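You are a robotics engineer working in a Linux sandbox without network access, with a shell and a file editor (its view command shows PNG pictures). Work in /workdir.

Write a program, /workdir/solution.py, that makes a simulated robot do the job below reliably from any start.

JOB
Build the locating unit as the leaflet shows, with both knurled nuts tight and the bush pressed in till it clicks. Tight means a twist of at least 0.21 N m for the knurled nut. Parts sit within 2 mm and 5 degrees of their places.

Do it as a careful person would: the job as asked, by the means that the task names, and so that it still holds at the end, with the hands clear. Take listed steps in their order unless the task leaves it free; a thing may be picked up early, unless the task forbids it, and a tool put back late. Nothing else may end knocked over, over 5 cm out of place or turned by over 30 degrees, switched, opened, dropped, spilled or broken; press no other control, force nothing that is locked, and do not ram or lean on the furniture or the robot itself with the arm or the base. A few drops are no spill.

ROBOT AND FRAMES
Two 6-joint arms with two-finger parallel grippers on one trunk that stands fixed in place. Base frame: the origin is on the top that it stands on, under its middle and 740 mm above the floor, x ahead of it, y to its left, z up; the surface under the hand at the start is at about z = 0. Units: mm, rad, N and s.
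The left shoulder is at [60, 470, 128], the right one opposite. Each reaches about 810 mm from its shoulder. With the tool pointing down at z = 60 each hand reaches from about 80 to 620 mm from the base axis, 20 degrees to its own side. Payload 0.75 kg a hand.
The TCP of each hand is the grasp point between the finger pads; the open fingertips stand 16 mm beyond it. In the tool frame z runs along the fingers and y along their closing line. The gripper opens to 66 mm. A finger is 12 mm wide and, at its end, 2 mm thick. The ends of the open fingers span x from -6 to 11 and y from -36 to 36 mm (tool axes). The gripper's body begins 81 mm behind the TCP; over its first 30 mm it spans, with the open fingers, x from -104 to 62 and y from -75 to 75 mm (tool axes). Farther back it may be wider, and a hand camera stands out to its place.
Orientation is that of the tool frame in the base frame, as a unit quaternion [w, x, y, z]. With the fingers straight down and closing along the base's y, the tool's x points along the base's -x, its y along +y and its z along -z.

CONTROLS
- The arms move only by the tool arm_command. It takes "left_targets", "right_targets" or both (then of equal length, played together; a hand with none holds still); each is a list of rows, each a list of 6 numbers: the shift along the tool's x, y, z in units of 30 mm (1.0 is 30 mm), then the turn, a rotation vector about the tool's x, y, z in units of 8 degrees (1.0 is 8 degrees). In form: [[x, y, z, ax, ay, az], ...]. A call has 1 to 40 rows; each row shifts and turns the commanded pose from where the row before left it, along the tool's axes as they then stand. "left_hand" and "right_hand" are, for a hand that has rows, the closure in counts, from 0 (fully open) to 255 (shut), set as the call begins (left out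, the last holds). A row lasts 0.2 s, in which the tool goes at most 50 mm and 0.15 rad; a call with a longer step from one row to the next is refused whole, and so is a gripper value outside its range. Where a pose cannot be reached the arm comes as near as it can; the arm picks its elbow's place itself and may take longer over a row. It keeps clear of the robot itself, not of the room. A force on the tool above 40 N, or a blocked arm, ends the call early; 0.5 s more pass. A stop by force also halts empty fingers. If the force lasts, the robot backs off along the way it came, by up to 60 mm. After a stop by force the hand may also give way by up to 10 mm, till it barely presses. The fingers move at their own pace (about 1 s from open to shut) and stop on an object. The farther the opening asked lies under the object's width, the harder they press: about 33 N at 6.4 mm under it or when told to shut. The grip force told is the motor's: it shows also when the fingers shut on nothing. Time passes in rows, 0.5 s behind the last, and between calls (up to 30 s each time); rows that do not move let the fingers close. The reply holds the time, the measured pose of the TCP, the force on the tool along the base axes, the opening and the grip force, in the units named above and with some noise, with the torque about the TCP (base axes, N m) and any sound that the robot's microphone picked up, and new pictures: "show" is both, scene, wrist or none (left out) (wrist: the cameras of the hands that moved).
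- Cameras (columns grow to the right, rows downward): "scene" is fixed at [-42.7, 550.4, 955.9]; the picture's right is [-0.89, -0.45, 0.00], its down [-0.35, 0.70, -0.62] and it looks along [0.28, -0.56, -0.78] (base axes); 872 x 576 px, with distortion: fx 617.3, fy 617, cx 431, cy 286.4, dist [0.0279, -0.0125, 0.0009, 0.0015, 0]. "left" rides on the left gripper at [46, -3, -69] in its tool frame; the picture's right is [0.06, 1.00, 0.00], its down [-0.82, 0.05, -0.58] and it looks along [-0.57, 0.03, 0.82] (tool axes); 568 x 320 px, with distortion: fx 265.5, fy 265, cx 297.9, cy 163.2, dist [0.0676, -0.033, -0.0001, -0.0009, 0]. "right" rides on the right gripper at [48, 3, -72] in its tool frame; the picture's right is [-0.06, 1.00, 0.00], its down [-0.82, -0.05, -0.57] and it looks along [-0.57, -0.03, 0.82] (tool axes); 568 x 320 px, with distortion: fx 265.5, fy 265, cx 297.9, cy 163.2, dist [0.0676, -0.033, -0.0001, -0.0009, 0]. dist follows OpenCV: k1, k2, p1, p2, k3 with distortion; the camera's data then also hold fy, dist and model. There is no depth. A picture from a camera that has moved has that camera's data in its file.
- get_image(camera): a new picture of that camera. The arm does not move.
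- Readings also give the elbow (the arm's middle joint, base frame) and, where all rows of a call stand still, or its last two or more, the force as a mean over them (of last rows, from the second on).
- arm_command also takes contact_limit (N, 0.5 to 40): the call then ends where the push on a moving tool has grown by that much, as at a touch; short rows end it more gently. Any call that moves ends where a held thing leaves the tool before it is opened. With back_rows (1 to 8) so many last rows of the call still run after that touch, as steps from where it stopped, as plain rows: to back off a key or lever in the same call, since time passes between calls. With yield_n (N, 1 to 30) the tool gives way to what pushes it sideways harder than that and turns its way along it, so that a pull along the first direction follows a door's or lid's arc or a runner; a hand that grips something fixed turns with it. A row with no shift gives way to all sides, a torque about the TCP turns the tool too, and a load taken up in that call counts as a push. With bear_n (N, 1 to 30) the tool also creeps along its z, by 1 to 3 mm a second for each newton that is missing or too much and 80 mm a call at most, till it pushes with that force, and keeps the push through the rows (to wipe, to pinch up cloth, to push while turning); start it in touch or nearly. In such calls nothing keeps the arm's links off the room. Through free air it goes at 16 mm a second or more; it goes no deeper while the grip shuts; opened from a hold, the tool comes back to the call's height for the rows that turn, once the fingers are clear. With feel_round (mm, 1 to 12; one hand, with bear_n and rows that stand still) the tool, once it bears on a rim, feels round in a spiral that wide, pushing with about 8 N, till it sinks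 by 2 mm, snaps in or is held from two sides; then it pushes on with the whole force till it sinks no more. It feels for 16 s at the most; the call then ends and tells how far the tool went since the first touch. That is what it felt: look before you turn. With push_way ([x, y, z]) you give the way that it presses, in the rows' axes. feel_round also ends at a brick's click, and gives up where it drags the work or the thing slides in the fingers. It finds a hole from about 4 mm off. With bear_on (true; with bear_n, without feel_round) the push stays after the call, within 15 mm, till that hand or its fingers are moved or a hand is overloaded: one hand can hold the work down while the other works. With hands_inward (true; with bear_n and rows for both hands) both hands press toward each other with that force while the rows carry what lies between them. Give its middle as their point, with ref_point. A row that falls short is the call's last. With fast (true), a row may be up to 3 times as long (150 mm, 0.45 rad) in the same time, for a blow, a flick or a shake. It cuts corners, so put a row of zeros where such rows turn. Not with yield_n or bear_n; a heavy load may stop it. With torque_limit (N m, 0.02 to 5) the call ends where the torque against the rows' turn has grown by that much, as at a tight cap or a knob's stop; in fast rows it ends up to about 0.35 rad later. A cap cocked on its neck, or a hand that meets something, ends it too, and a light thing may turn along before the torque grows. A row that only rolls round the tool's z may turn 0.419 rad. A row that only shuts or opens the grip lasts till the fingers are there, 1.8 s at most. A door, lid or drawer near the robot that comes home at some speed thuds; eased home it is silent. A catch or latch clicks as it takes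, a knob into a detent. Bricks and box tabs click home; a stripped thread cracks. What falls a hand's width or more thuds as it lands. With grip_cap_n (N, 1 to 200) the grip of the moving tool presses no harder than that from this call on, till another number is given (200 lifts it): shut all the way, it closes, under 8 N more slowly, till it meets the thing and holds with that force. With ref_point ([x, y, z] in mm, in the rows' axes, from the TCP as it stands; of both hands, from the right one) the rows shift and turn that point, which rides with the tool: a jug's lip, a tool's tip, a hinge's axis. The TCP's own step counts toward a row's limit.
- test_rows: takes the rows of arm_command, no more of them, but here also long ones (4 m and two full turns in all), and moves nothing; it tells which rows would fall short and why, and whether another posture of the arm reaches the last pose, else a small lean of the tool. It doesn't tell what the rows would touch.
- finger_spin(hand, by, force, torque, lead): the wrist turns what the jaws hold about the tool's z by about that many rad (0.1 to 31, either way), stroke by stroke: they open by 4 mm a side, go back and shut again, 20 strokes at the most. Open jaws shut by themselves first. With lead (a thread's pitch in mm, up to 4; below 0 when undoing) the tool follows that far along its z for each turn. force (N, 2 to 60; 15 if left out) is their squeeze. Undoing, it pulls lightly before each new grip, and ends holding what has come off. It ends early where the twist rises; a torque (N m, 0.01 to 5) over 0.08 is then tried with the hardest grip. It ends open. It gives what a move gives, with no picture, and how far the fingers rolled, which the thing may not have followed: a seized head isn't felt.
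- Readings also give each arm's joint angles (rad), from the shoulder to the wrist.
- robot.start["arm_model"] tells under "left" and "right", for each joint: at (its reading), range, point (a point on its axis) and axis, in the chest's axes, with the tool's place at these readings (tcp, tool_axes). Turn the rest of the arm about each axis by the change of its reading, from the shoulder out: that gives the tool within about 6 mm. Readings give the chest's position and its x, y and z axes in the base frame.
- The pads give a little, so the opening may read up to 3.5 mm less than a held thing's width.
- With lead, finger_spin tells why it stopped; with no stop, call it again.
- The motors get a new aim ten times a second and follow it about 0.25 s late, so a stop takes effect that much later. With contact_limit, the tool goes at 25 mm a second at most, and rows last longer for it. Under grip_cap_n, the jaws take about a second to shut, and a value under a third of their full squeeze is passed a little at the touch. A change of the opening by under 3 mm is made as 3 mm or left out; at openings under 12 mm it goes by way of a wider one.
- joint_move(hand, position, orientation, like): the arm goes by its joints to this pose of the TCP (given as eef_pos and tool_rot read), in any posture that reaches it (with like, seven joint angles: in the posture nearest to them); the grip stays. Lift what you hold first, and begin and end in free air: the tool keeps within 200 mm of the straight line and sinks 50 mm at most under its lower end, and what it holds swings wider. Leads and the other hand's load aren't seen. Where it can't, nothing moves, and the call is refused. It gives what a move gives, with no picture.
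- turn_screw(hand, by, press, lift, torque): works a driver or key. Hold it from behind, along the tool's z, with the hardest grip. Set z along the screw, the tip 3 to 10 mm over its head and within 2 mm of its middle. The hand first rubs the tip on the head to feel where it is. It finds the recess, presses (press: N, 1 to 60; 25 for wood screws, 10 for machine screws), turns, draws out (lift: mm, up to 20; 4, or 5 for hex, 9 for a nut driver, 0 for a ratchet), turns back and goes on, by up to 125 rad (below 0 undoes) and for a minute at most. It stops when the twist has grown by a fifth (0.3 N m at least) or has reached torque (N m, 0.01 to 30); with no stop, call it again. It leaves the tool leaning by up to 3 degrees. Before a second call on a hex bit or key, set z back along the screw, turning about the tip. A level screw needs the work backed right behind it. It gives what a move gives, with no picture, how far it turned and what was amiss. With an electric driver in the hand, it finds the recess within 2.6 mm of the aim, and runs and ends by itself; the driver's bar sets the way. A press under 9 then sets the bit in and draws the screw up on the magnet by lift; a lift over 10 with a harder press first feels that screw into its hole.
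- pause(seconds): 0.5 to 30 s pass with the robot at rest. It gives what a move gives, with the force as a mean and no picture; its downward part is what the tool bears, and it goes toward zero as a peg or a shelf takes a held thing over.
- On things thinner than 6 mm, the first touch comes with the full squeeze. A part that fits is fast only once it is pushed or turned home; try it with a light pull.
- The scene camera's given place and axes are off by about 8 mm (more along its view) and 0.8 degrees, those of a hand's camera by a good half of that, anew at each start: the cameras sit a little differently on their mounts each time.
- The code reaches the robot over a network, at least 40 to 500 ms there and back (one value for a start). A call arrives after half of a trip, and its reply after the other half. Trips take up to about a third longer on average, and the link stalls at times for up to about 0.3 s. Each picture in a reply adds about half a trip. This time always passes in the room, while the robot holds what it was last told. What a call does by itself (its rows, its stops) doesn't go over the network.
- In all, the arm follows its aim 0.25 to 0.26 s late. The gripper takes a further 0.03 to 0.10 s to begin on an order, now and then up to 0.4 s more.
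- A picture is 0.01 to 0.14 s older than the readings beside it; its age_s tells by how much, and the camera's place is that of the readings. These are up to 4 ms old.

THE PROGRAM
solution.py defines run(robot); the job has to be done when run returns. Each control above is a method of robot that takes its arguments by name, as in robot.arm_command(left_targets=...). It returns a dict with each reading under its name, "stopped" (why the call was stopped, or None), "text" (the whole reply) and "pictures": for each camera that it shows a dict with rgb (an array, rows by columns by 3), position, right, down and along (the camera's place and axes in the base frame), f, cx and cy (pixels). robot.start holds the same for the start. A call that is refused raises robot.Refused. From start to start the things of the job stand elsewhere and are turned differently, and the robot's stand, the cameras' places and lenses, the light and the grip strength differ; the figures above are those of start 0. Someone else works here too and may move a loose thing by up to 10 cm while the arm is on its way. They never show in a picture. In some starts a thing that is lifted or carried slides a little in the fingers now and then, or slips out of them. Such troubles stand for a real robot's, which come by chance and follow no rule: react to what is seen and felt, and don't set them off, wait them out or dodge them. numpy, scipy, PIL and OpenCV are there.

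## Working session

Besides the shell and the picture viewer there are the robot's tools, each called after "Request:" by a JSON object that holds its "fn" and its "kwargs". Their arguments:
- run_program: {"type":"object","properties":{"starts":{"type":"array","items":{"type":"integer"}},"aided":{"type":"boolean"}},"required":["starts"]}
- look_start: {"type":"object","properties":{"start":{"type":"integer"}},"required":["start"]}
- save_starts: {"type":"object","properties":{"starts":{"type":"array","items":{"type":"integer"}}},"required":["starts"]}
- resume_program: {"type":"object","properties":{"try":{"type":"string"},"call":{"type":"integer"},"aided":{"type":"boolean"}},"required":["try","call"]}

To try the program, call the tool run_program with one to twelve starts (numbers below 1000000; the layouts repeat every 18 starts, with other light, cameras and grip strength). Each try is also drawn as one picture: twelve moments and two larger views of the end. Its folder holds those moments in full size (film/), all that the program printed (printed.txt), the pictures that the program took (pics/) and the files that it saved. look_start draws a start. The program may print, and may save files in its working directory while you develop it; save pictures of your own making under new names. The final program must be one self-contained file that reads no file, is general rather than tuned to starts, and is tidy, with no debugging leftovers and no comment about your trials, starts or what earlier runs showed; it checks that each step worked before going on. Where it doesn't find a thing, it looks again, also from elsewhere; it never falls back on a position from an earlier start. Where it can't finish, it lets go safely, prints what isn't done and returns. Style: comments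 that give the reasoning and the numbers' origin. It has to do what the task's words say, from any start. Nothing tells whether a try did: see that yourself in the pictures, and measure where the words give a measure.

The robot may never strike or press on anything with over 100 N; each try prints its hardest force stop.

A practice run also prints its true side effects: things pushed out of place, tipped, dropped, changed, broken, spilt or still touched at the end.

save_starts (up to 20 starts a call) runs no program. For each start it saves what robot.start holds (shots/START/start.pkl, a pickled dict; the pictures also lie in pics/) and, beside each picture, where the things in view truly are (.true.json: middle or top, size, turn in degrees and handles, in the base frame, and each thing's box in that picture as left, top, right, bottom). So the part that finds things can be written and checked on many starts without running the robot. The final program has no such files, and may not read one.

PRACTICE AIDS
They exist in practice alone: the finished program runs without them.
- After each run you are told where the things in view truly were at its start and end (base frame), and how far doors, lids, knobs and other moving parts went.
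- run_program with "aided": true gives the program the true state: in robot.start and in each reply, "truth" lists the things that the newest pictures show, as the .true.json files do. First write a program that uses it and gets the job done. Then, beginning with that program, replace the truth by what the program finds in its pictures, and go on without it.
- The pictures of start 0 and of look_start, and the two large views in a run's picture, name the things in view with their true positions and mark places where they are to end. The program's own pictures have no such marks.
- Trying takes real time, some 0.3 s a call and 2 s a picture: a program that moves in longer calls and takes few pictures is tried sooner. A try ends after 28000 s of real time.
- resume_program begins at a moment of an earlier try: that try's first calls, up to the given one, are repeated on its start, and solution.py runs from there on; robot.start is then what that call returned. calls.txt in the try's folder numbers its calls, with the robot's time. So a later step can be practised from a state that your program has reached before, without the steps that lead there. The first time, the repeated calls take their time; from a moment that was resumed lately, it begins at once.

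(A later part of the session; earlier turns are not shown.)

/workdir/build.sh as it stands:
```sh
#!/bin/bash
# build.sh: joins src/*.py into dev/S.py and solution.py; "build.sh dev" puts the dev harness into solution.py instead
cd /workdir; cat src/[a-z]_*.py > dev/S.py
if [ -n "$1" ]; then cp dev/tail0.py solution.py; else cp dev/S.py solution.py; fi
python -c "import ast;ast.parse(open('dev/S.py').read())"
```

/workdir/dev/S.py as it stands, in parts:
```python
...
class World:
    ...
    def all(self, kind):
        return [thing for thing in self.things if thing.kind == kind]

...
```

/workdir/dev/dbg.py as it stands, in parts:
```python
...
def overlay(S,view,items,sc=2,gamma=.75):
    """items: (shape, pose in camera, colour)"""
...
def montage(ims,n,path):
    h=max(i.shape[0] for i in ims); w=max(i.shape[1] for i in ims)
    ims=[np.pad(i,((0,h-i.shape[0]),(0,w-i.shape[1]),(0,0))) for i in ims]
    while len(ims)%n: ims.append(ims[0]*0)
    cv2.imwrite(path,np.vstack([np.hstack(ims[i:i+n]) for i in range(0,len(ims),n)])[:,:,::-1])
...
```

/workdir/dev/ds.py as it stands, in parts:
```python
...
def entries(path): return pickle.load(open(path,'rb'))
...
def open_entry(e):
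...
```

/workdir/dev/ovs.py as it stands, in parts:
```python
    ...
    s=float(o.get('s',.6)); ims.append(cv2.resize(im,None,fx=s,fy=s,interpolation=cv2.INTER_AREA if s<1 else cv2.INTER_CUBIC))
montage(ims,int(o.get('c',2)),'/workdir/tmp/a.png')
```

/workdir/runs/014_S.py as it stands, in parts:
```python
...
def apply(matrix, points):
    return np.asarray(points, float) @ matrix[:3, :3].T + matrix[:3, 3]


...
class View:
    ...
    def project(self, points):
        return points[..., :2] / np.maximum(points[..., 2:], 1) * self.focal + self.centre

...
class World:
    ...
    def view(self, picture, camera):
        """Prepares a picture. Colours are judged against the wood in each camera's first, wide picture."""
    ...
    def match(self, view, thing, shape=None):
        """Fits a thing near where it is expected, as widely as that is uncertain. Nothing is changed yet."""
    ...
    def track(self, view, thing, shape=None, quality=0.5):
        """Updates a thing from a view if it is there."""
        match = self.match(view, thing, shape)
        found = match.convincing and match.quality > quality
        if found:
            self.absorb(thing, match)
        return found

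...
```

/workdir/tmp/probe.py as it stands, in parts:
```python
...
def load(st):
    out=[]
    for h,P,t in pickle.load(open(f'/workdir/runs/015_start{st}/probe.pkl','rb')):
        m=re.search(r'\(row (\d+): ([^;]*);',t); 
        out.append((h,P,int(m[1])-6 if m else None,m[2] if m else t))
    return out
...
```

```bash
cd /workdir; sed -n 261,520p src/g_job.py; cat dev/harness.py dev/cfg.py dev/tail0.py
```

```text
    def orient_on_unit(self, view):
        for thing in [self.base] + [step.part for step in self.steps if step.done][-4:]:
            self.world.track(view, thing)

    def best_tool(self, step, hold, roll):
        """An arm and its pose for work on a seated part, given the tool's pose on it."""
        solids, options = self.world.solids(without=[step.part]), []
        leans = [0] if step.kind == 'nut' else np.arange(0, 31, 3) * DEG
        for arm, lean, turn in itertools.product(self.arms, leans, np.arange(0, 360, 10) * DEG):
            out = heading(self.seat(step)[:2, 3] - SHOULDER[arm.hand][:2])
            tool = pose(self.seat(step)[:3, 3], rot_z(out) @ rot_y(-lean) @ rot_z(turn)) @ hold
            readings = [arm.reading_for(raised(tool, up)) for up in (0, 26)]
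            margin = min(ease(arm.hand, q) for q in readings)
            if margin > 0:
                away = np.linalg.norm(arm.aim[:3, 3] - tool[:3, 3]) > 150
                options.append((lean / (3 * DEG) + abs(readings[0][5] - roll) + 2 * away + 4 * max(0, 0.25 - margin), arm, tool))
        for _, arm, tool in sorted(options, key=lambda option: option[0]):
            if arm.room(raised(tool, 3), 42 if step.kind == 'nut' else 19, solids) > 2:
                return self.use(arm), tool
        raise Trouble(f'no hand reaches the {step.kind} on the unit')

    @staticmethod
    def come_over(arm, tool, opening):
        """Brings the open hand down on a pose, from wherever it is."""
        if np.linalg.norm(arm.aim[:2, 3] - tool[:2, 3]) > 6 or abs(arm.reading_for(tool) - arm.goal).max() > 0.4:
            arm.travel(arm.within_reach(raised(tool, 35)), opening=opening)
        arm.approach(raised(tool, 5), opening=opening)
        arm.learn()

    def spin(self, arm, step):
        """One stroke on a nut, with the full grip, as it works its way out of a light one. Tells whether it is tight."""
        start, twists = arm.joints.reading[5], []
        if step.twist > SEATED:
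            arm.follow([], opening=0)
        else:
            # A stop comes a quarter of a second late, so the last turns are made slowly.
            try:
                arm.roll(STROKE, 0.4 if step.rise > 2.4 else 0.16, opening=0, torque_limit=0.2)
            except Trouble:
                pass
            step.rise = max(step.rise - (arm.joints.reading[5] - start) * PITCH / (2 * np.pi), 0)
            print(f'    twist {arm.twist:.2f} q6 {arm.joints.reading[5]:.2f} w {arm.width} rise {step.rise:.1f}')
            if arm.on_track and arm.twist < SEATED:
                return False
        # On the washer the twist grows by about 1 N m a radian; it is read after each small turn.
        while arm.goal[5] < 2.92 and (len(twists) < 3 or max(twists[-2:]) > SEATED):
            arm.roll(arm.goal[5] + 0.05, wait=0)
            twists.append(arm.twist)
            print(f'    twist {arm.twist:.2f} q6 {arm.joints.reading[5]:.3f} goal {arm.goal[5]:.3f} w {arm.width}')
            if sum(twists[-2:]) > 2 * TIGHT[1] or sum(twist > TIGHT[0] for twist in twists) >= 6:
                return True
        step.twist = max(twists[-2:], default=arm.twist)
        return False

    def start_thread(self, arm, step, turn):
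        """Turns the held nut on the stud until a light pull no longer lifts it."""
        for _ in range(3):
            step.rise, step.twist = THREAD, 0
            self.spin(arm, step)
            height = arm.tool.pose[2, 3]
            arm.glide(raised(arm.aim, height - arm.aim[2, 3] + 9), 4)
            print(f'    pulled {arm.tool.pose[2, 3] - height:.1f}', arm.reply[arm.hand + '_contact_force'])
            if arm.tool.pose[2, 3] < height + 4:
                return
            self.withdraw(arm, None)
            self.insert(arm, step, turn)
        raise Trouble('the nut does not take on the thread')

    def tighten(self, step, arm=None):
        """Screws a nut down, stroke by stroke; an arm that has just started it on the thread goes on."""
        nut = step.part
        for _ in range(14):
            # The fingertips end 4 mm over the nut's foot, so the pads cover its knurl.
            hold = pose((0, 0, step.rise + 20), DOWN)
            if arm:
                arm.relax(self.seat(step) @ hold)
                view = arm.roll(-STROKE, wait=3, opening=42, look=True)
                self.orient_on_unit(view)
                self.world.put(nut, raised(step.seat, step.rise), spread(0.4, 1.5, 0.7, 0.5), self.base)
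                found = self.world.track(view, nut)
                miss = apply(inverse(arm.tool.pose), (self.seat(step) @ hold)[:3, 3])
                print(f'    stroke: found {found} nut at {between(step.seat, nut.local).round(2)} tool miss {miss.round(1)}')
            if not arm or np.linalg.norm(miss[:2]) > 4 or abs(miss[2]) > 4.5:
                arm, tool = self.best_tool(step, hold, -STROKE)
                self.come_over(arm, tool, 42)
                arm.glide(tool)
                arm.relax(tool)
            tight = self.spin(arm, step)
            if tight:
                return self.withdraw(arm, 42, look=True)
            if not arm.on_track:
                self.withdraw(arm, 42)
                arm = None
        raise Trouble('the nut does not get tight')

    def press(self, step):
        """Presses on the bush's flange with the tips of the fingers until it snaps in."""
        arm, tool = self.best_tool(step, pose((0, 0, 17), DOWN) @ pose((-3, 0, -15.5)), 0)
        arm.heard = ''
        self.come_over(arm, raised(tool, 6), 19.5)
        # The arm is soft: each 3 mm beyond the touch add some 4 N.
        for depth in range(0, 31, 3):
            arm.glide(raised(tool, -depth), 2)
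            print('    press', depth, (arm.tool.pose[:3, 3] - tool[:3, 3]).round(2), arm.reply[arm.hand + '_contact_force'], arm.heard)
            if arm.heard or arm.reply[arm.hand + '_contact_force'][2] > 34:
                break
        arm.glide(raised(tool, 10), 5)
        if not any(sound in arm.heard for sound in ('snap', 'click')):
            raise Trouble('the bush has not clicked')
        self.withdraw(arm, None)

    @staticmethod
    def withdraw(arm, opening, **options):
        """Opens the hand and lifts it into free air."""
        if opening:
            arm.follow([], opening=opening)
        view = arm.glide(arm.within_reach(raised(arm.aim, 35)), 5, **options)
        arm.regain_track()
        return view

    def glances(self, place, distance):
        """Views of a place from several sides, taken as they are asked for."""
        for arm in sorted(self.arms, key=lambda arm: np.linalg.norm(arm.aim[:3, 3] - place)):
            for turns in ((60, 100, 20), (-60, -100, -20)):
                yield from filter(None, [self.view_from(arm, arm.viewpoints(place, distance, 35, turns))])

    def check_seat(self, step, first_view):
        """Makes sure that a part has gone down to its seat. One that hangs higher up counts as loose again."""
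        part, level = step.part, step.seat[2, 3]
        for count, view in enumerate(itertools.chain([first_view], self.glances(self.seat(step)[:3, 3], 170))):
            self.orient_on_unit(view)
            found = []
            for rise in np.arange(0, step.entry - level + 6, 6):
                self.world.put(part, raised(step.seat, rise), spread(0.6, 3, 2, 0.7), self.base)
                match = self.world.match(view, part)
                if match.convincing:
                    found.append((match.merit + 0.1 * (rise == 0), view.camera.pose @ match.pose))
            if found:
                where = max(found, key=lambda entry: entry[0])[1]
                miss = between(self.seat(step), where)
                print('    seated at', miss[:3].round(2), (miss[3:] / DEG).round(1))
                if miss[2] < 4 and np.linalg.norm(miss[3:5]) < 4 * DEG:
                    self.world.put(part, step.seat, spread(0.4, 1.5 if step.kind == 'bush' else 0.2, 1 if step.kind == 'dowel' else 0.3, 0.5), self.base)
                    self.world.track(view, part)
                    return
                if count:
                    step.part = None
                    self.world.put(part, where, spread(1, 2, 2, 1))
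                    raise Trouble(f'the {step.kind} has not gone down')
            else:
                print('    not seen on its seat')
        step.part = None
        self.lose(part)
        raise Trouble(f'the {step.kind} is not on its seat')

    def fit(self, step):
        """Fetches a part and puts it in. It may end early, with the part found anew or set down on the way."""
        if step.kind in self.missing():
            self.refind(step.kind, self.last_seen)
        place = self.seat(step)
        plans = [plan_for(self.world, self.arms, part, place, step.entry - step.seat[2, 3]) for part in self.loose(step.kind)]
        if not any(plans):
            raise Trouble('no hand can reach it')
        plan = min(filter(None, plans), key=lambda plan: plan.cost)
        print(f'{step.kind}: {plan.arm.hand} arm, lean {plan.lean / DEG:.0f}, cost {plan.cost:.1f}', '' if plan.place is place else 'by way of the top')
        arm, part = plan.arm, plan.part
        self.take(plan)
        if plan.place is not place:
            self.set_down(arm, plan.place @ pose(rotation=rot_z(plan.put_turn)))
            return
        self.insert(arm, step, plan.put_turn)
        if step.kind == 'nut':
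            self.start_thread(arm, step, plan.put_turn)
        step.part, arm.held = part, None
        self.world.put(part, raised(step.seat, step.rise), spread(0.5, 1, 1, 0.5), self.base)
        if step.kind == 'nut':
            self.check_seat(step, self.tighten(step, arm))
            step.done = True
        else:
            self.check_seat(step, self.withdraw(arm, arm.grip.width + 12, look=True))

    def recover(self):
        """After trouble, brings each hand into free air with nothing in it."""
        for arm in self.arms:
            part = arm.held
            if part and (part.parent is not arm.tool or not arm.holding):
                arm.held = None
                if part.parent is arm.tool:
                    self.lose(part)
            if arm.aim[2, 3] < 160 or not arm.on_track:
                self.withdraw(arm, None if arm.held else min(arm.width + 10, 66))
            if arm.held:
                self.put_aside(arm)

    def put_aside(self, arm):
        """Sets the held part down on a free spot."""
        part, solids = arm.held, self.world.solids(without=[arm.held])
        for spot in free_spots(self.world, part, arm.aim[:3, 3])[:60]:
            for turn in np.array([0, 30, -30, 60, -60, 100, -100, 140, -140]) * DEG:
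                place = pose(spot, rot_z(heading(part.pose[:3, 0]) + turn))
                tool = self.tool_for(arm, place)
                if (min(ease(arm.hand, arm.reading_for(raised(tool, up))) for up in (0, 45)) > 0.1
                        and arm.room(raised(tool, 5), arm.width + PLAY, solids) > 3):
                    return self.set_down(arm, place)
        raise Trouble(f'there is no room to set the {part.kind} down')

    def do(self, step):
        troubled = False
        for _ in range(10):
            try:
                if troubled:
                    self.recover()
                troubled = False
                if step.part is None:
                    self.fit(step)
                if step.part and not step.done:
                    if step.kind == 'nut':
                        self.check_seat(step, self.tighten(step))
                    if step.kind == 'bush':
                        self.press(step)
                    step.done = True
                if step.done:
                    return
            except Trouble as trouble:
                print(f'{step.kind}: {trouble}')
                troubled = True
        raise Trouble(f'the {step.kind} could not be fitted')


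# How well a part's pose in the hand is known before a picture of it.
IN_HAND = np.array([0.8, 0.4, 0.8, 0.6 * DEG, 0.8 * DEG, 0.6 * DEG])
# A nut starts on the thread 9 mm over its seat and goes down by 1.5 mm a turn.
THREAD, PITCH = 9.0, 1.5
# Twists as read, which is with up to 0.08 N m of the wrist's own friction. Over SEATED the nut bears on its washer.
# It is turned to the higher of TIGHT; the lower, still over the 0.21 N m asked, will do where the fingers slip.
SEATED, TIGHT = 0.15, (0.3, 0.42)


def run(robot):
    job = Job(robot)
    job.prepare()
    for step in job.steps:
        job.do(step)
    for arm in job.arms:
        arm.park()
"""dev harness: logs every call, draws overlays, keeps checkpoints for resume_program"""
import os, re, sys, time, pickle, traceback, builtins
os.environ['OMP_NUM_THREADS']='1'
import numpy as np, cv2
import S, dbg, cfg
cv2.setNumThreads(1)
try:
    import threadpoolctl; threadpoolctl.threadpool_limits(1)
except Exception: pass
G=dict(n=0,job=None,view=None,truth={},t=0,out='.')
def pack(r):
    r=dict(r)
    if 'pictures' in r: r['pictures']={k:dict(p,rgb=cv2.imencode('.png',p['rgb'])[1]) for k,p in r['pictures'].items()}
    return r
def unpack(r):
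    r=dict(r)
    if 'pictures' in r: r['pictures']={k:dict(p,rgb=cv2.imdecode(p['rgb'],1)) for k,p in r['pictures'].items()}
    return r
def load(folder):
    out=[]
    with open(folder+'/log.pkl','rb') as f:
        while True:
            try: out.append(pickle.load(f))
            except Exception: return out
def flush_view():
    if G['view'] is None or G['job'] is None: return
    n,v=G['view']; G['view']=None; W=G['job'].world; cam=v.camera.pose; items=[]
    for t in W.things:
        if t.kind and len(t.shape.fixed_edges): items.append((t.shape,S.inverse(cam)@t.pose,(0,255,0) if t.parent is not None and t.parent.kind is None else (255,0,255),W.solids(cam,[t])))
    im=dbg.overlay(S,v,items,2); cv2.putText(im,str(n),(6,24),0,.8,(255,255,0),2)
    os.makedirs(G['out']+'/ov',exist_ok=True); cv2.imwrite(f"{G['out']}/ov/{n:04d}.jpg",im[:,:,::-1],[1,88])
class Proxy:
    def __init__(s,robot):
        s._r=robot; s.start=robot.start; s.Refused=robot.Refused; s._f=open('log.pkl','ab'); s._log('start',{},robot.start)
    def _log(s,name,kw,r):
        pickle.dump((G['n'],name,kw,pack(r) if isinstance(r,dict) else r),s._f); s._f.flush()
        if isinstance(r,dict):
            G['t']=r.get('time_s',G['t']); G['last']=r
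            if r.get('truth'): G['truth']=r['truth']
    def __getattr__(s,name):
        def call(**kw):
            flush_view(); G['n']+=1
            try: r=getattr(s._r,name)(**kw)
            except s.Refused as e: s._log(name,kw,str(e)); print('REFUSED',name,e); raise
            s._log(name,kw,r)
            odd=[l for l in r['text'].split('\n') if not re.match(r'(time_s|left|right|chest|truth)',l)]
            if (odd or r.get('stopped')) and name!='test_rows': print('   !!',name,r.get('stopped'),' / '.join(odd)[:400])
            return r
        return call
    def __reduce__(s): return (type(None),())
class Replay(Proxy):
    def __init__(s,log,n=0):
        s._l={e[0]:e for e in log}; s.start=unpack(log[0][3]); s.Refused=type('Refused',(Exception,),{}); G['n']=n
    def __getattr__(s,name):
        def call(**kw):
            flush_view(); G['n']+=1
            if G['n'] not in s._l or s._l[G['n']][1]!=name: raise SystemExit(f"replay ends at {G['n']}")
            r=s._l[G['n']][3]
            if isinstance(r,str): raise s.Refused(r)
            if kw.get('show')=='wrist' and not r['pictures']: raise SystemExit(f"replay diverges at {G['n']}")
            G['t']=r.get('time_s',G['t']); G['last']=r
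            if r.get('truth'): G['truth']=r['truth']
            return unpack(r)
        return call
def checkpoint(tag):
    job=G['job']; os.makedirs(G['out']+'/ck',exist_ok=True)
    for a in job.arms: a.reply={k:v for k,v in a.reply.items() if k!='pictures'}
    pickle.dump(job,open(f"{G['out']}/ck/{G['n']}.pkl",'wb')); print('== checkpoint',tag)
def restore(path,robot):
    job=pickle.load(open(path,'rb')); job.robot=robot
    for a in job.arms: a.robot=robot
    for t in job.world.things:
        if t.kind: t.shape=S.SHAPES[t.kind]
    G['job']=job; return job
def truth_of(kind):
    T=G['truth']; T=T.get('things',[]) if isinstance(T,dict) else T
    return [(t['centre'],t['yaw'],t['tilt'],t['foot_top_z']) for t in T if t['name']==dbg.NAMES.get(kind,kind)]
def report(job,start):
    T=dbg.truths(start%18); out=[]
    for t in job.world.things:
        if t.kind and t.kind!='rails':
            tt=T.get(dbg.NAMES.get(t.kind,t.kind))
            e=min((t.pose[:3,3]-(*x['centre'][:2],x['foot_top_z'][0]) for x in tt),key=np.linalg.norm) if tt else None
            out.append(f"{t.kind}{'@' if e is None else ' '}{','.join('%.0f'%x for x in (t.pose[:3,3] if e is None else e))}")
    print(' | '.join(out),'MISSING',job.missing())
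    for a in job.arms: print(a.hand,np.degrees(a.joints.offsets).round(1),a.camera.local[:3,3].round(1))
def install():
    if G.get('installed'): return
    G['installed']=True
    real=builtins.print
    def stamped(*a,**k): real(f"[{G['n']} {G['t']:.0f}s]",*a,**k,flush=True)
    S.print=stamped; globals()['print']=stamped
    view=S.Arm._view
    def _view(s,r): v=view(s,r); G['view']=(G['n'],v); return v
    S.Arm._view=_view
    init=S.Job.__init__
    def _init(s,r): init(s,r); G['job']=s
    S.Job.__init__=_init
    cfg.install(sys.modules[__name__])
def run(robot):
    install(); G['start']=int(os.getcwd().split('start')[-1].split('_')[0]); t0=time.process_time()
    try: cfg.main(sys.modules[__name__],Proxy(robot))
    except Exception: print(traceback.format_exc())
    flush_view(); print('cpu %.0f s'%(time.process_time()-t0))
import S, numpy as np, traceback
RESUME=None   # path of a checkpoint
UPTO=99
def install(H):
    do=S.Job.do
    def _do(s,step):
        H.checkpoint(step.kind); do(s,step)
        t=min(H.truth_of(step.kind),key=lambda t:np.linalg.norm(np.array(t[0][:2])-step.part.pose[:2,3]),default=None)
        H.print('   TRUTH',step.kind,t,'seat',s.seat(step)[:3,3].round(1))
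    S.Job.do=_do
def main(H,robot):
    if RESUME:
        job=H.restore(RESUME,robot); H.G['n']=int(RESUME.split('/')[-1][:-4])
    else:
        job=S.Job(robot); job.prepare(); H.report(job,H.G['start'])
    for step in job.steps[:UPTO]:
        if not step.done: job.do(step)
    H.checkpoint('end')
    for a in job.arms: a.park()
    H.print('ALL DONE')
import sys
sys.path.insert(0, '/workdir/dev')


def run(robot):
    import harness
    harness.run(robot)
```

```bash
cd /workdir; cat dev/ds.py dev/mkdata.py dev/mock.py dev/dbg.py dev/ed.py; cat tmp/ev1.py tmp/ev1r.py; ls data runs; df -h . | tail -1; echo $PYTHONPATH
```

```text
"""dataset of views: for e in entries(run,start): W,arm,view=open_entry(e)"""
import sys,pickle,types,glob; sys.path.insert(0,'/workdir/dev')
import S, numpy as np, cv2
from dbg import *
cv2.setNumThreads(1)
def sets(pat='*'): return sorted(glob.glob(f'/workdir/data/{pat}.pkl'),key=lambda p:[int(x) for x in p.split('/')[-1][:-4].split('_')])
def entries(path): return pickle.load(open(path,'rb'))
def name(path): return path.split('/')[-1][:-4]
def open_entry(e):
    s=pickle.loads(e['before']); W=s['world']
    for t in W.things: t.shape=S.SHAPES.get(t.kind,S.Shape())
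    for k,v in S.World().__dict__.items(): W.__dict__.setdefault(k,v)
    for t in W.things:
        for k,v in S.Thing().__dict__.items(): t.__dict__.setdefault(k,v)
    arm=types.SimpleNamespace(**s['arms'][e['hand']])
    view=W.view(dict(e['pic'],rgb=cv2.imdecode(e['pic']['rgb'],1)),arm.camera); view.mask_fingers(S.inverse(arm.camera.local),arm.width)
    return W,arm,view
def true_of(e,kind):
    return [t for t in e['truth'] or [] if t['name']==NAMES.get(kind,kind)]
def true_pose(t): return S.pose((*t['centre'][:2],t['foot_top_z'][0]),S.rot_z(t['yaw']*S.DEG))
"""mkdata.py RUN starts..: replays a run with its own code; keeps each view with the world before and after it"""
import sys,importlib.util,pickle,copy,traceback,os; sys.path.insert(0,'/workdir/dev')
RUN=sys.argv[1]
spec=importlib.util.spec_from_file_location('S',f'/workdir/runs/{RUN}_S.py'); S=importlib.util.module_from_spec(spec); sys.modules['S']=S; spec.loader.exec_module(S)
import harness as H, numpy as np, cv2
S.print=lambda *a,**k:None
def snap(job):
    W=job.world; keep={id(t):t.shape for t in W.things}
    for t in W.things: t.shape=None
    b=pickle.dumps(dict(world=W,arms={a.hand:dict(camera=a.camera,tool=a.tool,joints=a.joints,held=a.held if a.held in W.things else None,width=a.width,pinch=a.grip and a.grip.pinch) for a in job.arms}))
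    for t in W.things: t.shape=keep[id(t)]
    return b
D=[]; view=S.Arm._view
def _view(s,r):
    p=r['pictures'][s.hand]; st=[f.name for f in traceback.extract_stack() if f.name in('overlook','calibrate','survey','take','insert','set_down','tighten','check_seat','withdraw','refind')]
    D.append(dict(n=H.G['n'],hand=s.hand,pic=dict(p,rgb=cv2.imencode('.png',p['rgb'])[1]),before=snap(J[0]),truth=r.get('truth'),phase='/'.join(st),step=next((x.kind for x in J[0].steps if not x.done),None)))
    return view(s,r)
S.Arm._view=_view
def after():
    if D and 'after' not in D[-1]: D[-1]['after']=dict(camera=J[0].arms[D[-1]['hand']=='right'].camera.pose,things=[(t.kind,t.pose,None if t.parent is None else t.parent.kind or 'tool') for t in J[0].world.things if t.kind])
H.flush_view=after
for st in sys.argv[2:]:
    D.clear(); H.G['n']=0; R=H.Replay(H.load(f'/workdir/runs/{RUN}_start{st}')); J=[S.Job(R)]; fails=[0]
    refind=S.Job.refind
    def _refind(s,*a):
        try: refind(s,*a)
        except S.Trouble: raise SystemExit('not found')
    S.Job.refind=_refind
    try:
        J[0].prepare()
        for step in J[0].steps: J[0].do(step)
    except (SystemExit,S.Trouble) as e: print(st,e,H.G['n'])
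    S.Job.refind=refind; after(); pickle.dump(D,open(f'/workdir/data/{RUN}_{st}.pkl','wb')); print(st,len(D),flush=True)
"""dry run of the job logic with a perfect arm and stubbed vision: mock.py [-v] layouts..."""
import sys,time,types,traceback; sys.path.insert(0,'/workdir/dev')
import S; from dbg import *
from scipy.spatial.transform import Rotation as Rot
BASE={0:(339,-50),1:(357,94),2:(293,126),3:(300,-60),4:(255,37),5:(286,110),6:(322,61),7:(320,-20),8:(350,-50),9:(185,111),10:(240,35),11:(289,39),12:(327,29),13:(340,-51),14:(254,63),15:(338,44),16:(296,92),17:(343,66)}
V='-v' in sys.argv
class Robot:
    Refused=type('Refused',(Exception,),{})
    def __init__(s,i):
        s.start=pickle.load(open(f'/workdir/shots/{i}/start.pkl','rb')); s.r={k:v for k,v in s.start.items() if k not in('pictures',)}; s.t=0; s.strokes=0; s.low=1e9; s.calls=0
        s.C={h:S.pose(s.r[h+'_eef_pos'],S.quaternion_matrix(s.r[h+'_tool_rot'])) for h in S.HANDS}
    def reply(s,h):
        C=s.C[h]; s.calls+=1; s.r[h+'_eef_pos']=list(C[:3,3]); s.r[h+'_tool_rot']=list(np.roll(Rot.from_matrix(C[:3,:3]).as_quat(),1))
        return dict(s.r,stopped=None,text='',pictures={},time_s=s.t)
    def joint_move(s,hand,position,orientation,like): s.t+=1; return s.reply(hand)
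    def arm_command(s,**k):
        h='left' if 'left_targets' in k else 'right'; arm=s.job.arms[h=='right']; W=s.job.world; heard=None
        if h+'_hand' in k:
            s.r[h+'_width']=66.4*(1-k[h+'_hand']/255)
            if k[h+'_hand']==255:
                near=min((t for t in W.things if t.kind in S.GRIPS),key=lambda t:np.linalg.norm(S.apply(t.pose,(0,0,S.GRIPS[t.kind][1]))-S.apply(s.C[h],(0,0,10))))
                s.r[h+'_width']=S.GRIPS[near.kind][0]-.8
        for row in k[h+'_targets']:
            assert np.linalg.norm(row[:3])*30<50 and (np.linalg.norm(row[3:])*8*S.DEG<.15 or np.abs(row[:5]).max()<1e-4),row
            s.C[h]=S.moved(s.C[h],np.array(row)*np.repeat([30,8*S.DEG],3)); s.t+=.2
            q=S.joints_for(h,s.C[h]); e=S.ease(h,q)
            if e<-.03: s.bad.add((s.kind,h,'ease %.2f'%e,tuple(q.round(1).tolist())))
        s.t+=.8; tw=0
        if 'torque_limit' in k: s.strokes+=1
        if s.strokes>=7:
            tw=.5
            if k.get(h+'_hand',255)<255: s.strokes=0
        s.r[h+'_wrist_torque']=list(-tw*s.C[h][:3,2]); r=s.reply(h)
        if s.kind=='nut' and s.strokes==1 and s.r[h+'_width']<31 and 'torque_limit' not in k: r[h+'_eef_pos']=list(s.C[h][:3,3]-(0,0,9))
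        if s.kind=='bush' and abs(s.r[h+'_width']-19.5)<1 and s.C[h][2,3]<80: r['heard']='snap'
        return r
def dry(i):
    R=Robot(i); R.bad=set(); job=R.job=S.Job(R); W=job.world; T=truths(i); R.kind='prepare'; W.bare[(S.GRID[...,0]>0)&(S.GRID[...,0]<600)]=True
    def put(k,x,y,z,yaw): return W.put(S.Thing(k),S.pose((x,y,z),S.rot_z(yaw*S.DEG)),S.spread(1,1,.1,.1))
    put('base',*BASE[i],0,0); t=T.get('leaflet',[dict(centre=(650,-25),yaw=-90)])[0]; put('leaflet',t['centre'][0]-18,t['centre'][1],0,t['yaw']+90)
    for k in S.WANTED:
        if k not in('base','leaflet'):
            for t in T.get(NAMES.get(k,k),[]):
                th=put(k,*t['centre'][:2],t['foot_top_z'][0],t['yaw'])
                if 'shim' in k: W.put(S.Thing('rails'),S.raised(th.pose,-20),np.zeros(6))
    miss=job.missing()
    for k in miss:
        while k in job.missing(): W.put(S.Thing(k),S.pose((W.all('red shim')[0].pose[:3,3]+W.all('blue shim')[0].pose[:3,3])/2,W.all('red shim')[0].pose[:3,:3]),S.spread(1,1,.1,.1))
    job.prepare(); out=[]
    for step in job.steps:
        R.kind=step.kind; t0=time.process_time(); lines.clear()
        try: job.do(step)
        except S.Trouble as e: out.append(f'FAILED {e} {lines[-1:]}'); step.done=True; step.part=step.part or job.loose(step.kind)[0]; continue
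        out.append(step.kind[:3]+':'+'>'.join(l.split(': ')[1][0].upper()+l.split('lean ')[1].split(',')[0]+'/'+l.split('cost ')[1][:3] if 'lean' in l else '!'+l for l in lines if not l.startswith(' '))+('(%.0fs)'%(time.process_time()-t0))*(time.process_time()-t0>6))
    R.kind='end'
    for a in job.arms: a.park()
    print(i,'%.0fs %d calls'%(R.t,R.calls),miss or '',' '.join(out),list(R.bad)[:3])
lines=[]
def pr(*a):
    lines.append(' '.join(map(str,a)))
    if V: print(*a)
S.print=pr
S.Arm._friction=lambda s,q:(np.zeros(6),np.zeros(6))
S.Arm._view=lambda s,r:types.SimpleNamespace(camera=s.camera,**{'with_fingers':lambda:None})
S.Arm.find_fingers=lambda s,v:None
S.World.track=lambda s,*a,**k:True
S.World.track_held=lambda s,*a,**k:True
S.World.note_bare_top=lambda s,v:None
S.World.match=lambda s,v,t,shape=None:types.SimpleNamespace(convincing=True,merit=1,quality=1,rims=1,seen=1,colour=1,pose=S.inverse(v.camera.pose)@t.pose)
if __name__=='__main__':
    for i in [int(a) for a in sys.argv[1:] if a!='-v'] or range(18):
        try: dry(i)
        except Exception: print(i,traceback.format_exc())
import numpy as np, cv2, pickle, json
np.set_printoptions(precision=2, suppress=True, linewidth=200)
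def overlay(S,view,items,sc=2,gamma=.75):
    """items: (shape, pose in camera, colour)"""
    im=((np.clip(view.image,0,255)/255)**gamma*255); im[view.valid==0]*=(1,.7,1)
    im=cv2.resize(im.astype(np.uint8),None,fx=sc,fy=sc,interpolation=cv2.INTER_CUBIC)
    for it in items:
        shape,M,col=it[:3]
        E=shape.edges(S.inverse(M)[:3,3]); P=S.apply(M,E[:,:3]); ok=view.shows(P)
        if len(it)>3 and it[3] is not None: ok&=~it[3].hide(P,np.zeros(3))
        for u in (view.project(P[ok])+.5)*sc-.5: cv2.circle(im,tuple(int(x) for x in u.round()),0 if sc<3 else 1,col,-1)
    return im
def montage(ims,n,path):
    h=max(i.shape[0] for i in ims); w=max(i.shape[1] for i in ims)
    ims=[np.pad(i,((0,h-i.shape[0]),(0,w-i.shape[1]),(0,0))) for i in ims]
    while len(ims)%n: ims.append(ims[0]*0)
    cv2.imwrite(path,np.vstack([np.hstack(ims[i:i+n]) for i in range(0,len(ims),n)])[:,:,::-1])
def campose(S,p):
    u,_,v=np.linalg.svd(np.array([p['right'],p['down'],p['along']]).T); return S.pose(p['position'],u@v)
NAMES={'riser':'riser block','retainer':'pin retainer','ring':'rest ring','pin':'bullet nose pin','board':'parts board','nut':'knurled nut','bush':'pin bush','washer':'thick washer'}
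def truths(i):
    D={}
    for c in ['scene','left','right']:
        for t in json.load(open(f'/workdir/shots/{i}/pics/000_{c}.true.json'))['things']: D[(t['name'],tuple(t['centre']))]=t
    out={}
    for k in sorted(D): out.setdefault(k[0],[]).append(D[k])
    return out
def sub(p,a,b):
    import glob
    p=glob.glob(f'/workdir/src/{p}_*.py')[0] if len(p)==1 else p
    s=open(p).read(); assert s.count(a)>=1,('MISSING',p,a[:70]); open(p,'w').write(s.replace(a,b))
def cut(p,a,b,new):
    """replaces from the start of a up to the start of b"""
    import glob
    p=glob.glob(f'/workdir/src/{p}_*.py')[0]; s=open(p).read(); i=s.index(a); j=s.index(b,i+1) if b else len(s); open(p,'w').write(s[:i]+new+s[j:])
from ds import *
out=[]
for p in sets():
    if int(name(p).split('_')[1])%2!=int(sys.argv[1]): continue
    for e in entries(p):
        if 'overlook' in e['phase'] or 'calibrate' in e['phase']: continue
        W,arm,view=open_entry(e)
        for t in W.all('base')+W.all('board'): W.track(view,t)
        for t in W.things:
            if t.kind and t.kind not in('rails','leaflet') and t.parent is not (arm.tool) and (t.parent is None or t.parent.kind=='base'):
                T=true_of(e,t.kind); d=min([np.linalg.norm(true_pose(x)[:3,3]-t.pose[:3,3]) for x in T],default=99)
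                if t.kind!='base' and d>13: continue
                P=S.apply(S.inverse(arm.camera.pose),t.pose[:3,3])
                if P[2]<30 or np.linalg.norm(P)>480: continue
                m=W.match(view,t)
                if m.seen<.3: continue
                sk=t.shape.skin; sk=sk[~t.shape.body.hide(sk,S.inverse(m.pose)[:3,3])]; sk=S.apply(m.pose,sk[m._in_sight(sk,W.solids(arm.camera.pose,[t]))])
                tint=S.sample(view.tints,view.project(sk)[None])[0]-view.wood if len(sk) else np.zeros((0,3))
                out.append((name(p),e['n'],t.kind,t.parent is not None,np.linalg.norm(P),m.seen,m.quality,m.rims,m.colour,m.strain,tint))
pickle.dump(out,open(f'/workdir/tmp/ev1_{sys.argv[1]}.pkl','wb'))
import pickle,numpy as np
np.set_printoptions(precision=2,suppress=True,linewidth=200)
O=sum((pickle.load(open(f'/workdir/tmp/ev1_{i}.pkl','rb')) for i in(0,1)),[])
for k in sorted({o[2] for o in O}):
  for seated in(False,True):
    A=np.array([o[4:10] for o in O if o[2]==k and o[3]==seated])
    if len(A): print('%-10s %d n=%4d'%(k,seated,len(A)),'q',np.percentile(A[:,2],[1,5,25,50]),'c',np.percentile(A[:,4],[1,5,25]),'fail q %.3f c %.3f strain %.3f'%((A[:,2]<.5).mean(),(A[:,4]<.4).mean(),(A[:,5]>6).mean()))
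for k in sorted({o[2] for o in O}):
    T=np.array([np.median(o[10],0) for o in O if o[2]==k and o[6]>.65 and len(o[10])>3]); print('%-10s'%k,*[np.percentile(T[:,i],[0.5,5,50,95,99.5]) for i in range(3)])
data:
014_1.pkl
014_10.pkl
014_11.pkl
014_12.pkl
014_13.pkl
014_3.pkl
014_4.pkl
014_5.pkl
014_6.pkl
014_7.pkl
014_8.pkl
014_9.pkl

runs:
002_start1
003_start0
004_start4
005_start13
005_start16
005_start6
006_start13
007_start13
008_start13
009_start9
010_start0
010_start2
011_start0
011_start2
012_start0
013_start0
014_S.py
014_start1
014_start10
014_start11
014_start12
014_start13
014_start3
014_start4
014_start5
014_start6
014_start7
014_start8
014_start9
015_start0
015_start1
015_start3
015_start4
015_start5
/dev/vda        252G  4.0G   78G   5% /
```

```bash
cd /workdir; export OMP_NUM_THREADS=1 OPENBLAS_NUM_THREADS=1; export PYTHONPATH=$PYTHONPATH:/workdir/dev; ./build.sh; time (python tmp/ev1.py 0 & python tmp/ev1.py 1; wait); python tmp/ev1r.py
```

```text
base       0 n= 347 q [0.72 0.75 0.82 0.87] c [0.6  0.78 0.96] fail q 0.000 c 0.000 strain 0.000
blue shim  0 n=  31 q [0.75 0.78 0.81 0.95] c [0.95 0.96 0.99] fail q 0.000 c 0.000 strain 0.000
blue shim  1 n=  98 q [0.52 0.61 0.71 0.88] c [0.81 0.9  1.  ] fail q 0.010 c 0.000 strain 0.020
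board      0 n= 221 q [0.8  0.88 0.98 1.  ] c [0.48 0.62 0.88] fail q 0.000 c 0.000 strain 0.000
bush       0 n=  87 q [0.52 0.61 0.69 0.82] c [0.82 0.89 0.99] fail q 0.011 c 0.000 strain 0.000
bush       1 n=   4 q [0.61 0.64 0.79 0.91] c [0.65 0.67 0.73] fail q 0.000 c 0.000 strain 0.000
dowel      0 n= 124 q [0.08 0.3  0.62 0.77] c [0.68 0.88 0.99] fail q 0.137 c 0.000 strain 0.008
dowel      1 n= 126 q [0.41 0.47 0.74 0.87] c [0. 0. 0.] fail q 0.056 c 0.452 strain 0.000
green shim 0 n=  99 q [0.73 0.79 0.83 0.91] c [0.97 0.99 1.  ] fail q 0.000 c 0.000 strain 0.000
nut        0 n= 440 q [0.61 0.68 0.76 0.81] c [0.58 0.62 0.9 ] fail q 0.000 c 0.002 strain 0.000
nut        1 n=  93 q [0.35 0.44 0.67 0.72] c [0.52 0.62 0.79] fail q 0.075 c 0.000 strain 0.000
pin        0 n= 160 q [0.52 0.58 0.72 0.78] c [0.84 0.94 0.99] fail q 0.006 c 0.000 strain 0.000
pin        1 n=   2 q [0.89 0.89 0.9  0.92] c [0.72 0.73 0.76] fail q 0.000 c 0.000 strain 0.000
red shim   0 n=  57 q [0.67 0.7  0.89 0.91] c [0.84 0.93 0.97] fail q 0.000 c 0.000 strain 0.000
red shim   1 n=  70 q [0.5  0.65 0.7  0.82] c [0.78 0.88 1.  ] fail q 0.000 c 0.000 strain 0.143
retainer   0 n= 106 q [0.66 0.74 0.82 0.85] c [0.65 0.7  0.84] fail q 0.000 c 0.000 strain 0.000
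retainer   1 n= 234 q [0.48 0.59 0.74 0.79] c [0.72 0.82 0.9 ] fail q 0.017 c 0.009 strain 0.000
ring       0 n= 248 q [0.83 0.91 0.94 0.96] c [0.55 0.97 1.  ] fail q 0.000 c 0.004 strain 0.000
ring       1 n=  15 q [0.76 0.79 0.86 0.88] c [0.09 0.34 0.74] fail q 0.000 c 0.067 strain 0.267
riser      0 n=  50 q [0.82 0.84 0.95 0.97] c [0.61 0.66 0.93] fail q 0.000 c 0.000 strain 0.000
riser      1 n= 135 q [0.62 0.71 0.8  0.87] c [0.45 0.88 1.  ] fail q 0.000 c 0.007 strain 0.000
washer     0 n=  80 q [0.49 0.59 0.75 0.82] c [0.95 0.97 1.  ] fail q 0.013 c 0.000 strain 0.000
washer     1 n= 331 q [0.37 0.43 0.6  0.74] c [0. 0. 0.] fail q 0.094 c 0.483 strain 0.027
base       [-0.22 -0.21 -0.2  -0.18 -0.15] [0.24 0.26 0.29 0.31 0.33] [-0.48 -0.28  0.02  0.45  0.58]
blue shim  [-0.79 -0.77 -0.62 -0.54 -0.51] [0.71 0.73 0.81 0.86 0.88] [-0.9  -0.74 -0.33 -0.04  0.08]
board      [-0.2  -0.18 -0.17 -0.17 -0.17] [0.23 0.23 0.24 0.25 0.26] [0.12 0.19 0.39 0.56 0.59]
bush       [-0.09 -0.01  0.02  0.05  0.06] [-0.38 -0.37 -0.33 -0.13 -0.06] [-0.57 -0.52 -0.15  0.37  0.49]
dowel      [-0.38 -0.2  -0.17  0.04  0.06] [-0.75 -0.61  0.23  0.3   0.68] [-1.08 -0.7  -0.26  0.16  0.23]
green shim [-1.   -0.95 -0.87 -0.75 -0.69] [-0.26 -0.24 -0.2  -0.12 -0.09] [-0.44 -0.32  0.04  0.24  0.3 ]
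nut        [-0.2  -0.2  -0.18 -0.16 -0.13] [0.22 0.25 0.3  0.33 0.34] [-2.01 -1.37 -0.85 -0.3  -0.18]
pin        [-0.14 -0.11 -0.05 -0.01  0.  ] [-0.01  0.01  0.1   0.2   0.22] [-0.46 -0.41 -0.29 -0.1  -0.04]
red shim   [0.55 0.69 0.76 0.93 0.94] [0.2  0.21 0.23 0.25 0.25] [-1.25 -1.02 -0.7  -0.56 -0.34]
retainer   [-0.21 -0.2  -0.19 -0.18 -0.15] [0.26 0.28 0.3  0.32 0.33] [-1.71 -1.32 -0.88 -0.46 -0.11]
ring       [0.17 0.26 0.36 0.44 0.46] [-0.63 -0.56 -0.4  -0.17 -0.03] [-0.93 -0.55 -0.04  0.1   0.16]
riser      [-0.24 -0.2   0.01  0.06  0.08] [-1.19 -1.15 -0.73 -0.37 -0.36] [-0.43 -0.28  0.38  0.53  0.62]
washer     [-0.25 -0.2  -0.19 -0.08 -0.06] [0.13 0.16 0.29 0.31 0.34] [-1.49 -1.23 -0.1   0.44  0.61]
real	1m39.979s
user	2m57.834s
sys	0m4.476s
```

```bash
cd /workdir; export OMP_NUM_THREADS=1 OPENBLAS_NUM_THREADS=1; export PYTHONPATH=$PYTHONPATH:/workdir/dev; cat > tmp/v1.py <<'E'
from ds import *
O=sum((pickle.load(open(f'/workdir/tmp/ev1_{i}.pkl','rb')) for i in(0,1)),[])
bad=[o for o in O if o[2]=='dowel' and not o[3] and o[6]<.55]
print([(o[0],o[1],round(o[4]),round(o[5],2),round(o[6],2)) for o in bad])
ims=[]; seen=set()
for o in bad:
    if (o[0],o[1]) in seen or sum(s[0]==o[0] for s in seen)>=3: continue
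    seen.add((o[0],o[1]))
    e=[e for e in entries(f'data/{o[0]}.pkl') if e['n']==o[1]][0]; W,arm,view=open_entry(e)
    for t in W.all('base')+W.all('board'): W.track(view,t)
    ms=[W.match(view,t) for t in W.all('dowel') if t.parent is None]; m=min((m for m in ms if m.seen>.3),key=lambda m:m.quality)
    c=view.project(S.apply(m.pose,(0,0,42))[None])[0]; 
    a=overlay(S,view,[],3,1); b=overlay(S,view,[(m.shape,m.pose,(255,0,255))],3,1)
    x,y=int(np.clip(c[0]*3-110,0,a.shape[1]-220)),int(np.clip(c[1]*3-150,0,a.shape[0]-300))
    im=np.hstack([a[y:y+300,x:x+220],b[y:y+300,x:x+220]]).copy(); cv2.putText(im,f'{o[0]} {o[1]} q{m.quality:.2f}',(4,16),0,.5,(255,0,0),1); ims.append(im)
montage(ims[:12],4,'tmp/a.png')
E
python tmp/v1.py; ls runs/015_start0; cat runs/015_start0/solution.py 2>/dev/null | head -60
```

```text
[('014_6', 34, 308, np.float64(0.69), np.float64(0.29)), ('014_6', 60, 232, np.float64(0.72), np.float64(0.51)), ('014_8', 40, 219, np.float64(0.43), np.float64(0.08)), ('014_8', 41, 172, np.float64(0.38), np.float64(0.15)), ('014_10', 62, 179, np.float64(0.7), np.float64(0.51)), ('014_10', 66, 225, np.float64(0.69), np.float64(0.42)), ('014_10', 70, 227, np.float64(0.71), np.float64(0.4)), ('014_10', 74, 227, np.float64(0.69), np.float64(0.37)), ('014_10', 78, 225, np.float64(0.7), np.float64(0.5)), ('014_10', 82, 226, np.float64(0.72), np.float64(0.46)), ('014_10', 86, 226, np.float64(0.69), np.float64(0.45)), ('014_10', 90, 225, np.float64(0.71), np.float64(0.45)), ('014_10', 94, 225, np.float64(0.72), np.float64(0.44)), ('014_10', 98, 225, np.float64(0.71), np.float64(0.47)), ('014_12', 42, 239, np.float64(0.7), np.float64(0.47)), ('014_5', 42, 203, np.float64(0.34), np.float64(0.55)), ('014_9', 54, 180, np.float64(0.7), np.float64(0.51)), ('014_11',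 25, 264, np.float64(0.68), np.float64(0.15)), ('014_11', 26, 386, np.float64(0.33), np.float64(0.07)), ('014_11', 35, 241, np.float64(0.51), np.float64(0.07)), ('014_11', 36, 190, np.float64(0.55), np.float64(0.27))]
calls.txt
film
film.png
pics
printed.txt
probe.pkl
solution.py
import sys; sys.path.insert(0,'/workdir/dev')
import S, numpy as np, itertools, pickle, re, os
def run(robot):
    st=int(os.getcwd().split('start')[-1]); out=[]
    h='left' if st%2 else 'right'; side=1 if h=='left' else -1
    C=S.pose(robot.start[h+'_eef_pos'],S.quaternion_matrix(robot.start[h+'_tool_rot'])); q0=S.joints_for(h,C)
    def P(w,r,z,lean,roll): return S.pose((*(S.SHOULDER[h]+S.rot_z(w*S.DEG)@(r,0,0))[:2],z),S.rot_z(w*S.DEG)@S.rot_y(-lean*S.DEG)@S.DOWN@S.rot_z(roll*S.DEG))
    def test(A,ends):
        q=S.joints_for(h,A); poses=[C]+[S.forward(h,q0+(q-q0)*k/6) for k in range(1,7)]+ends
        rows=[(S.between(a,b)/np.repeat([30,8*S.DEG],3)).round(6).tolist() for a,b in zip(poses,poses[1:])]
        try: t=robot.test_rows(**{h+'_targets':rows})['text']
        except robot.Refused as e: t='REF '+str(e)
        out.append((h,poses[6:],t))
    mode=st//2
    if mode<2:
        for w,z,lean,roll in itertools.product([(-60,-30,0),(25,-75,50)][mode],(12,40,80,140,220),(-40,-20,0,20),range(-135,136,45)):
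            w*=side; test(P(w,280,z,lean,roll),[P(w,r,z,lean,roll) for r in range(270,30,-10)])
    else:
        for r,z,lean,roll in itertools.product((180,260,340,400,460,520),(15,50,110,200),(-50,-25,0,25),(-135,-90,-45,0,45,90,135)):
            if S.ease(h,S.joints_for(h,P(-40*side,r,z,lean,roll)))>0: test(P(-40*side,r,z,lean,roll),[P(-w*side,r,z,lean,roll) for w in range(50,100,2)])
    pickle.dump(out,open('probe.pkl','wb')); print(len(out))
```

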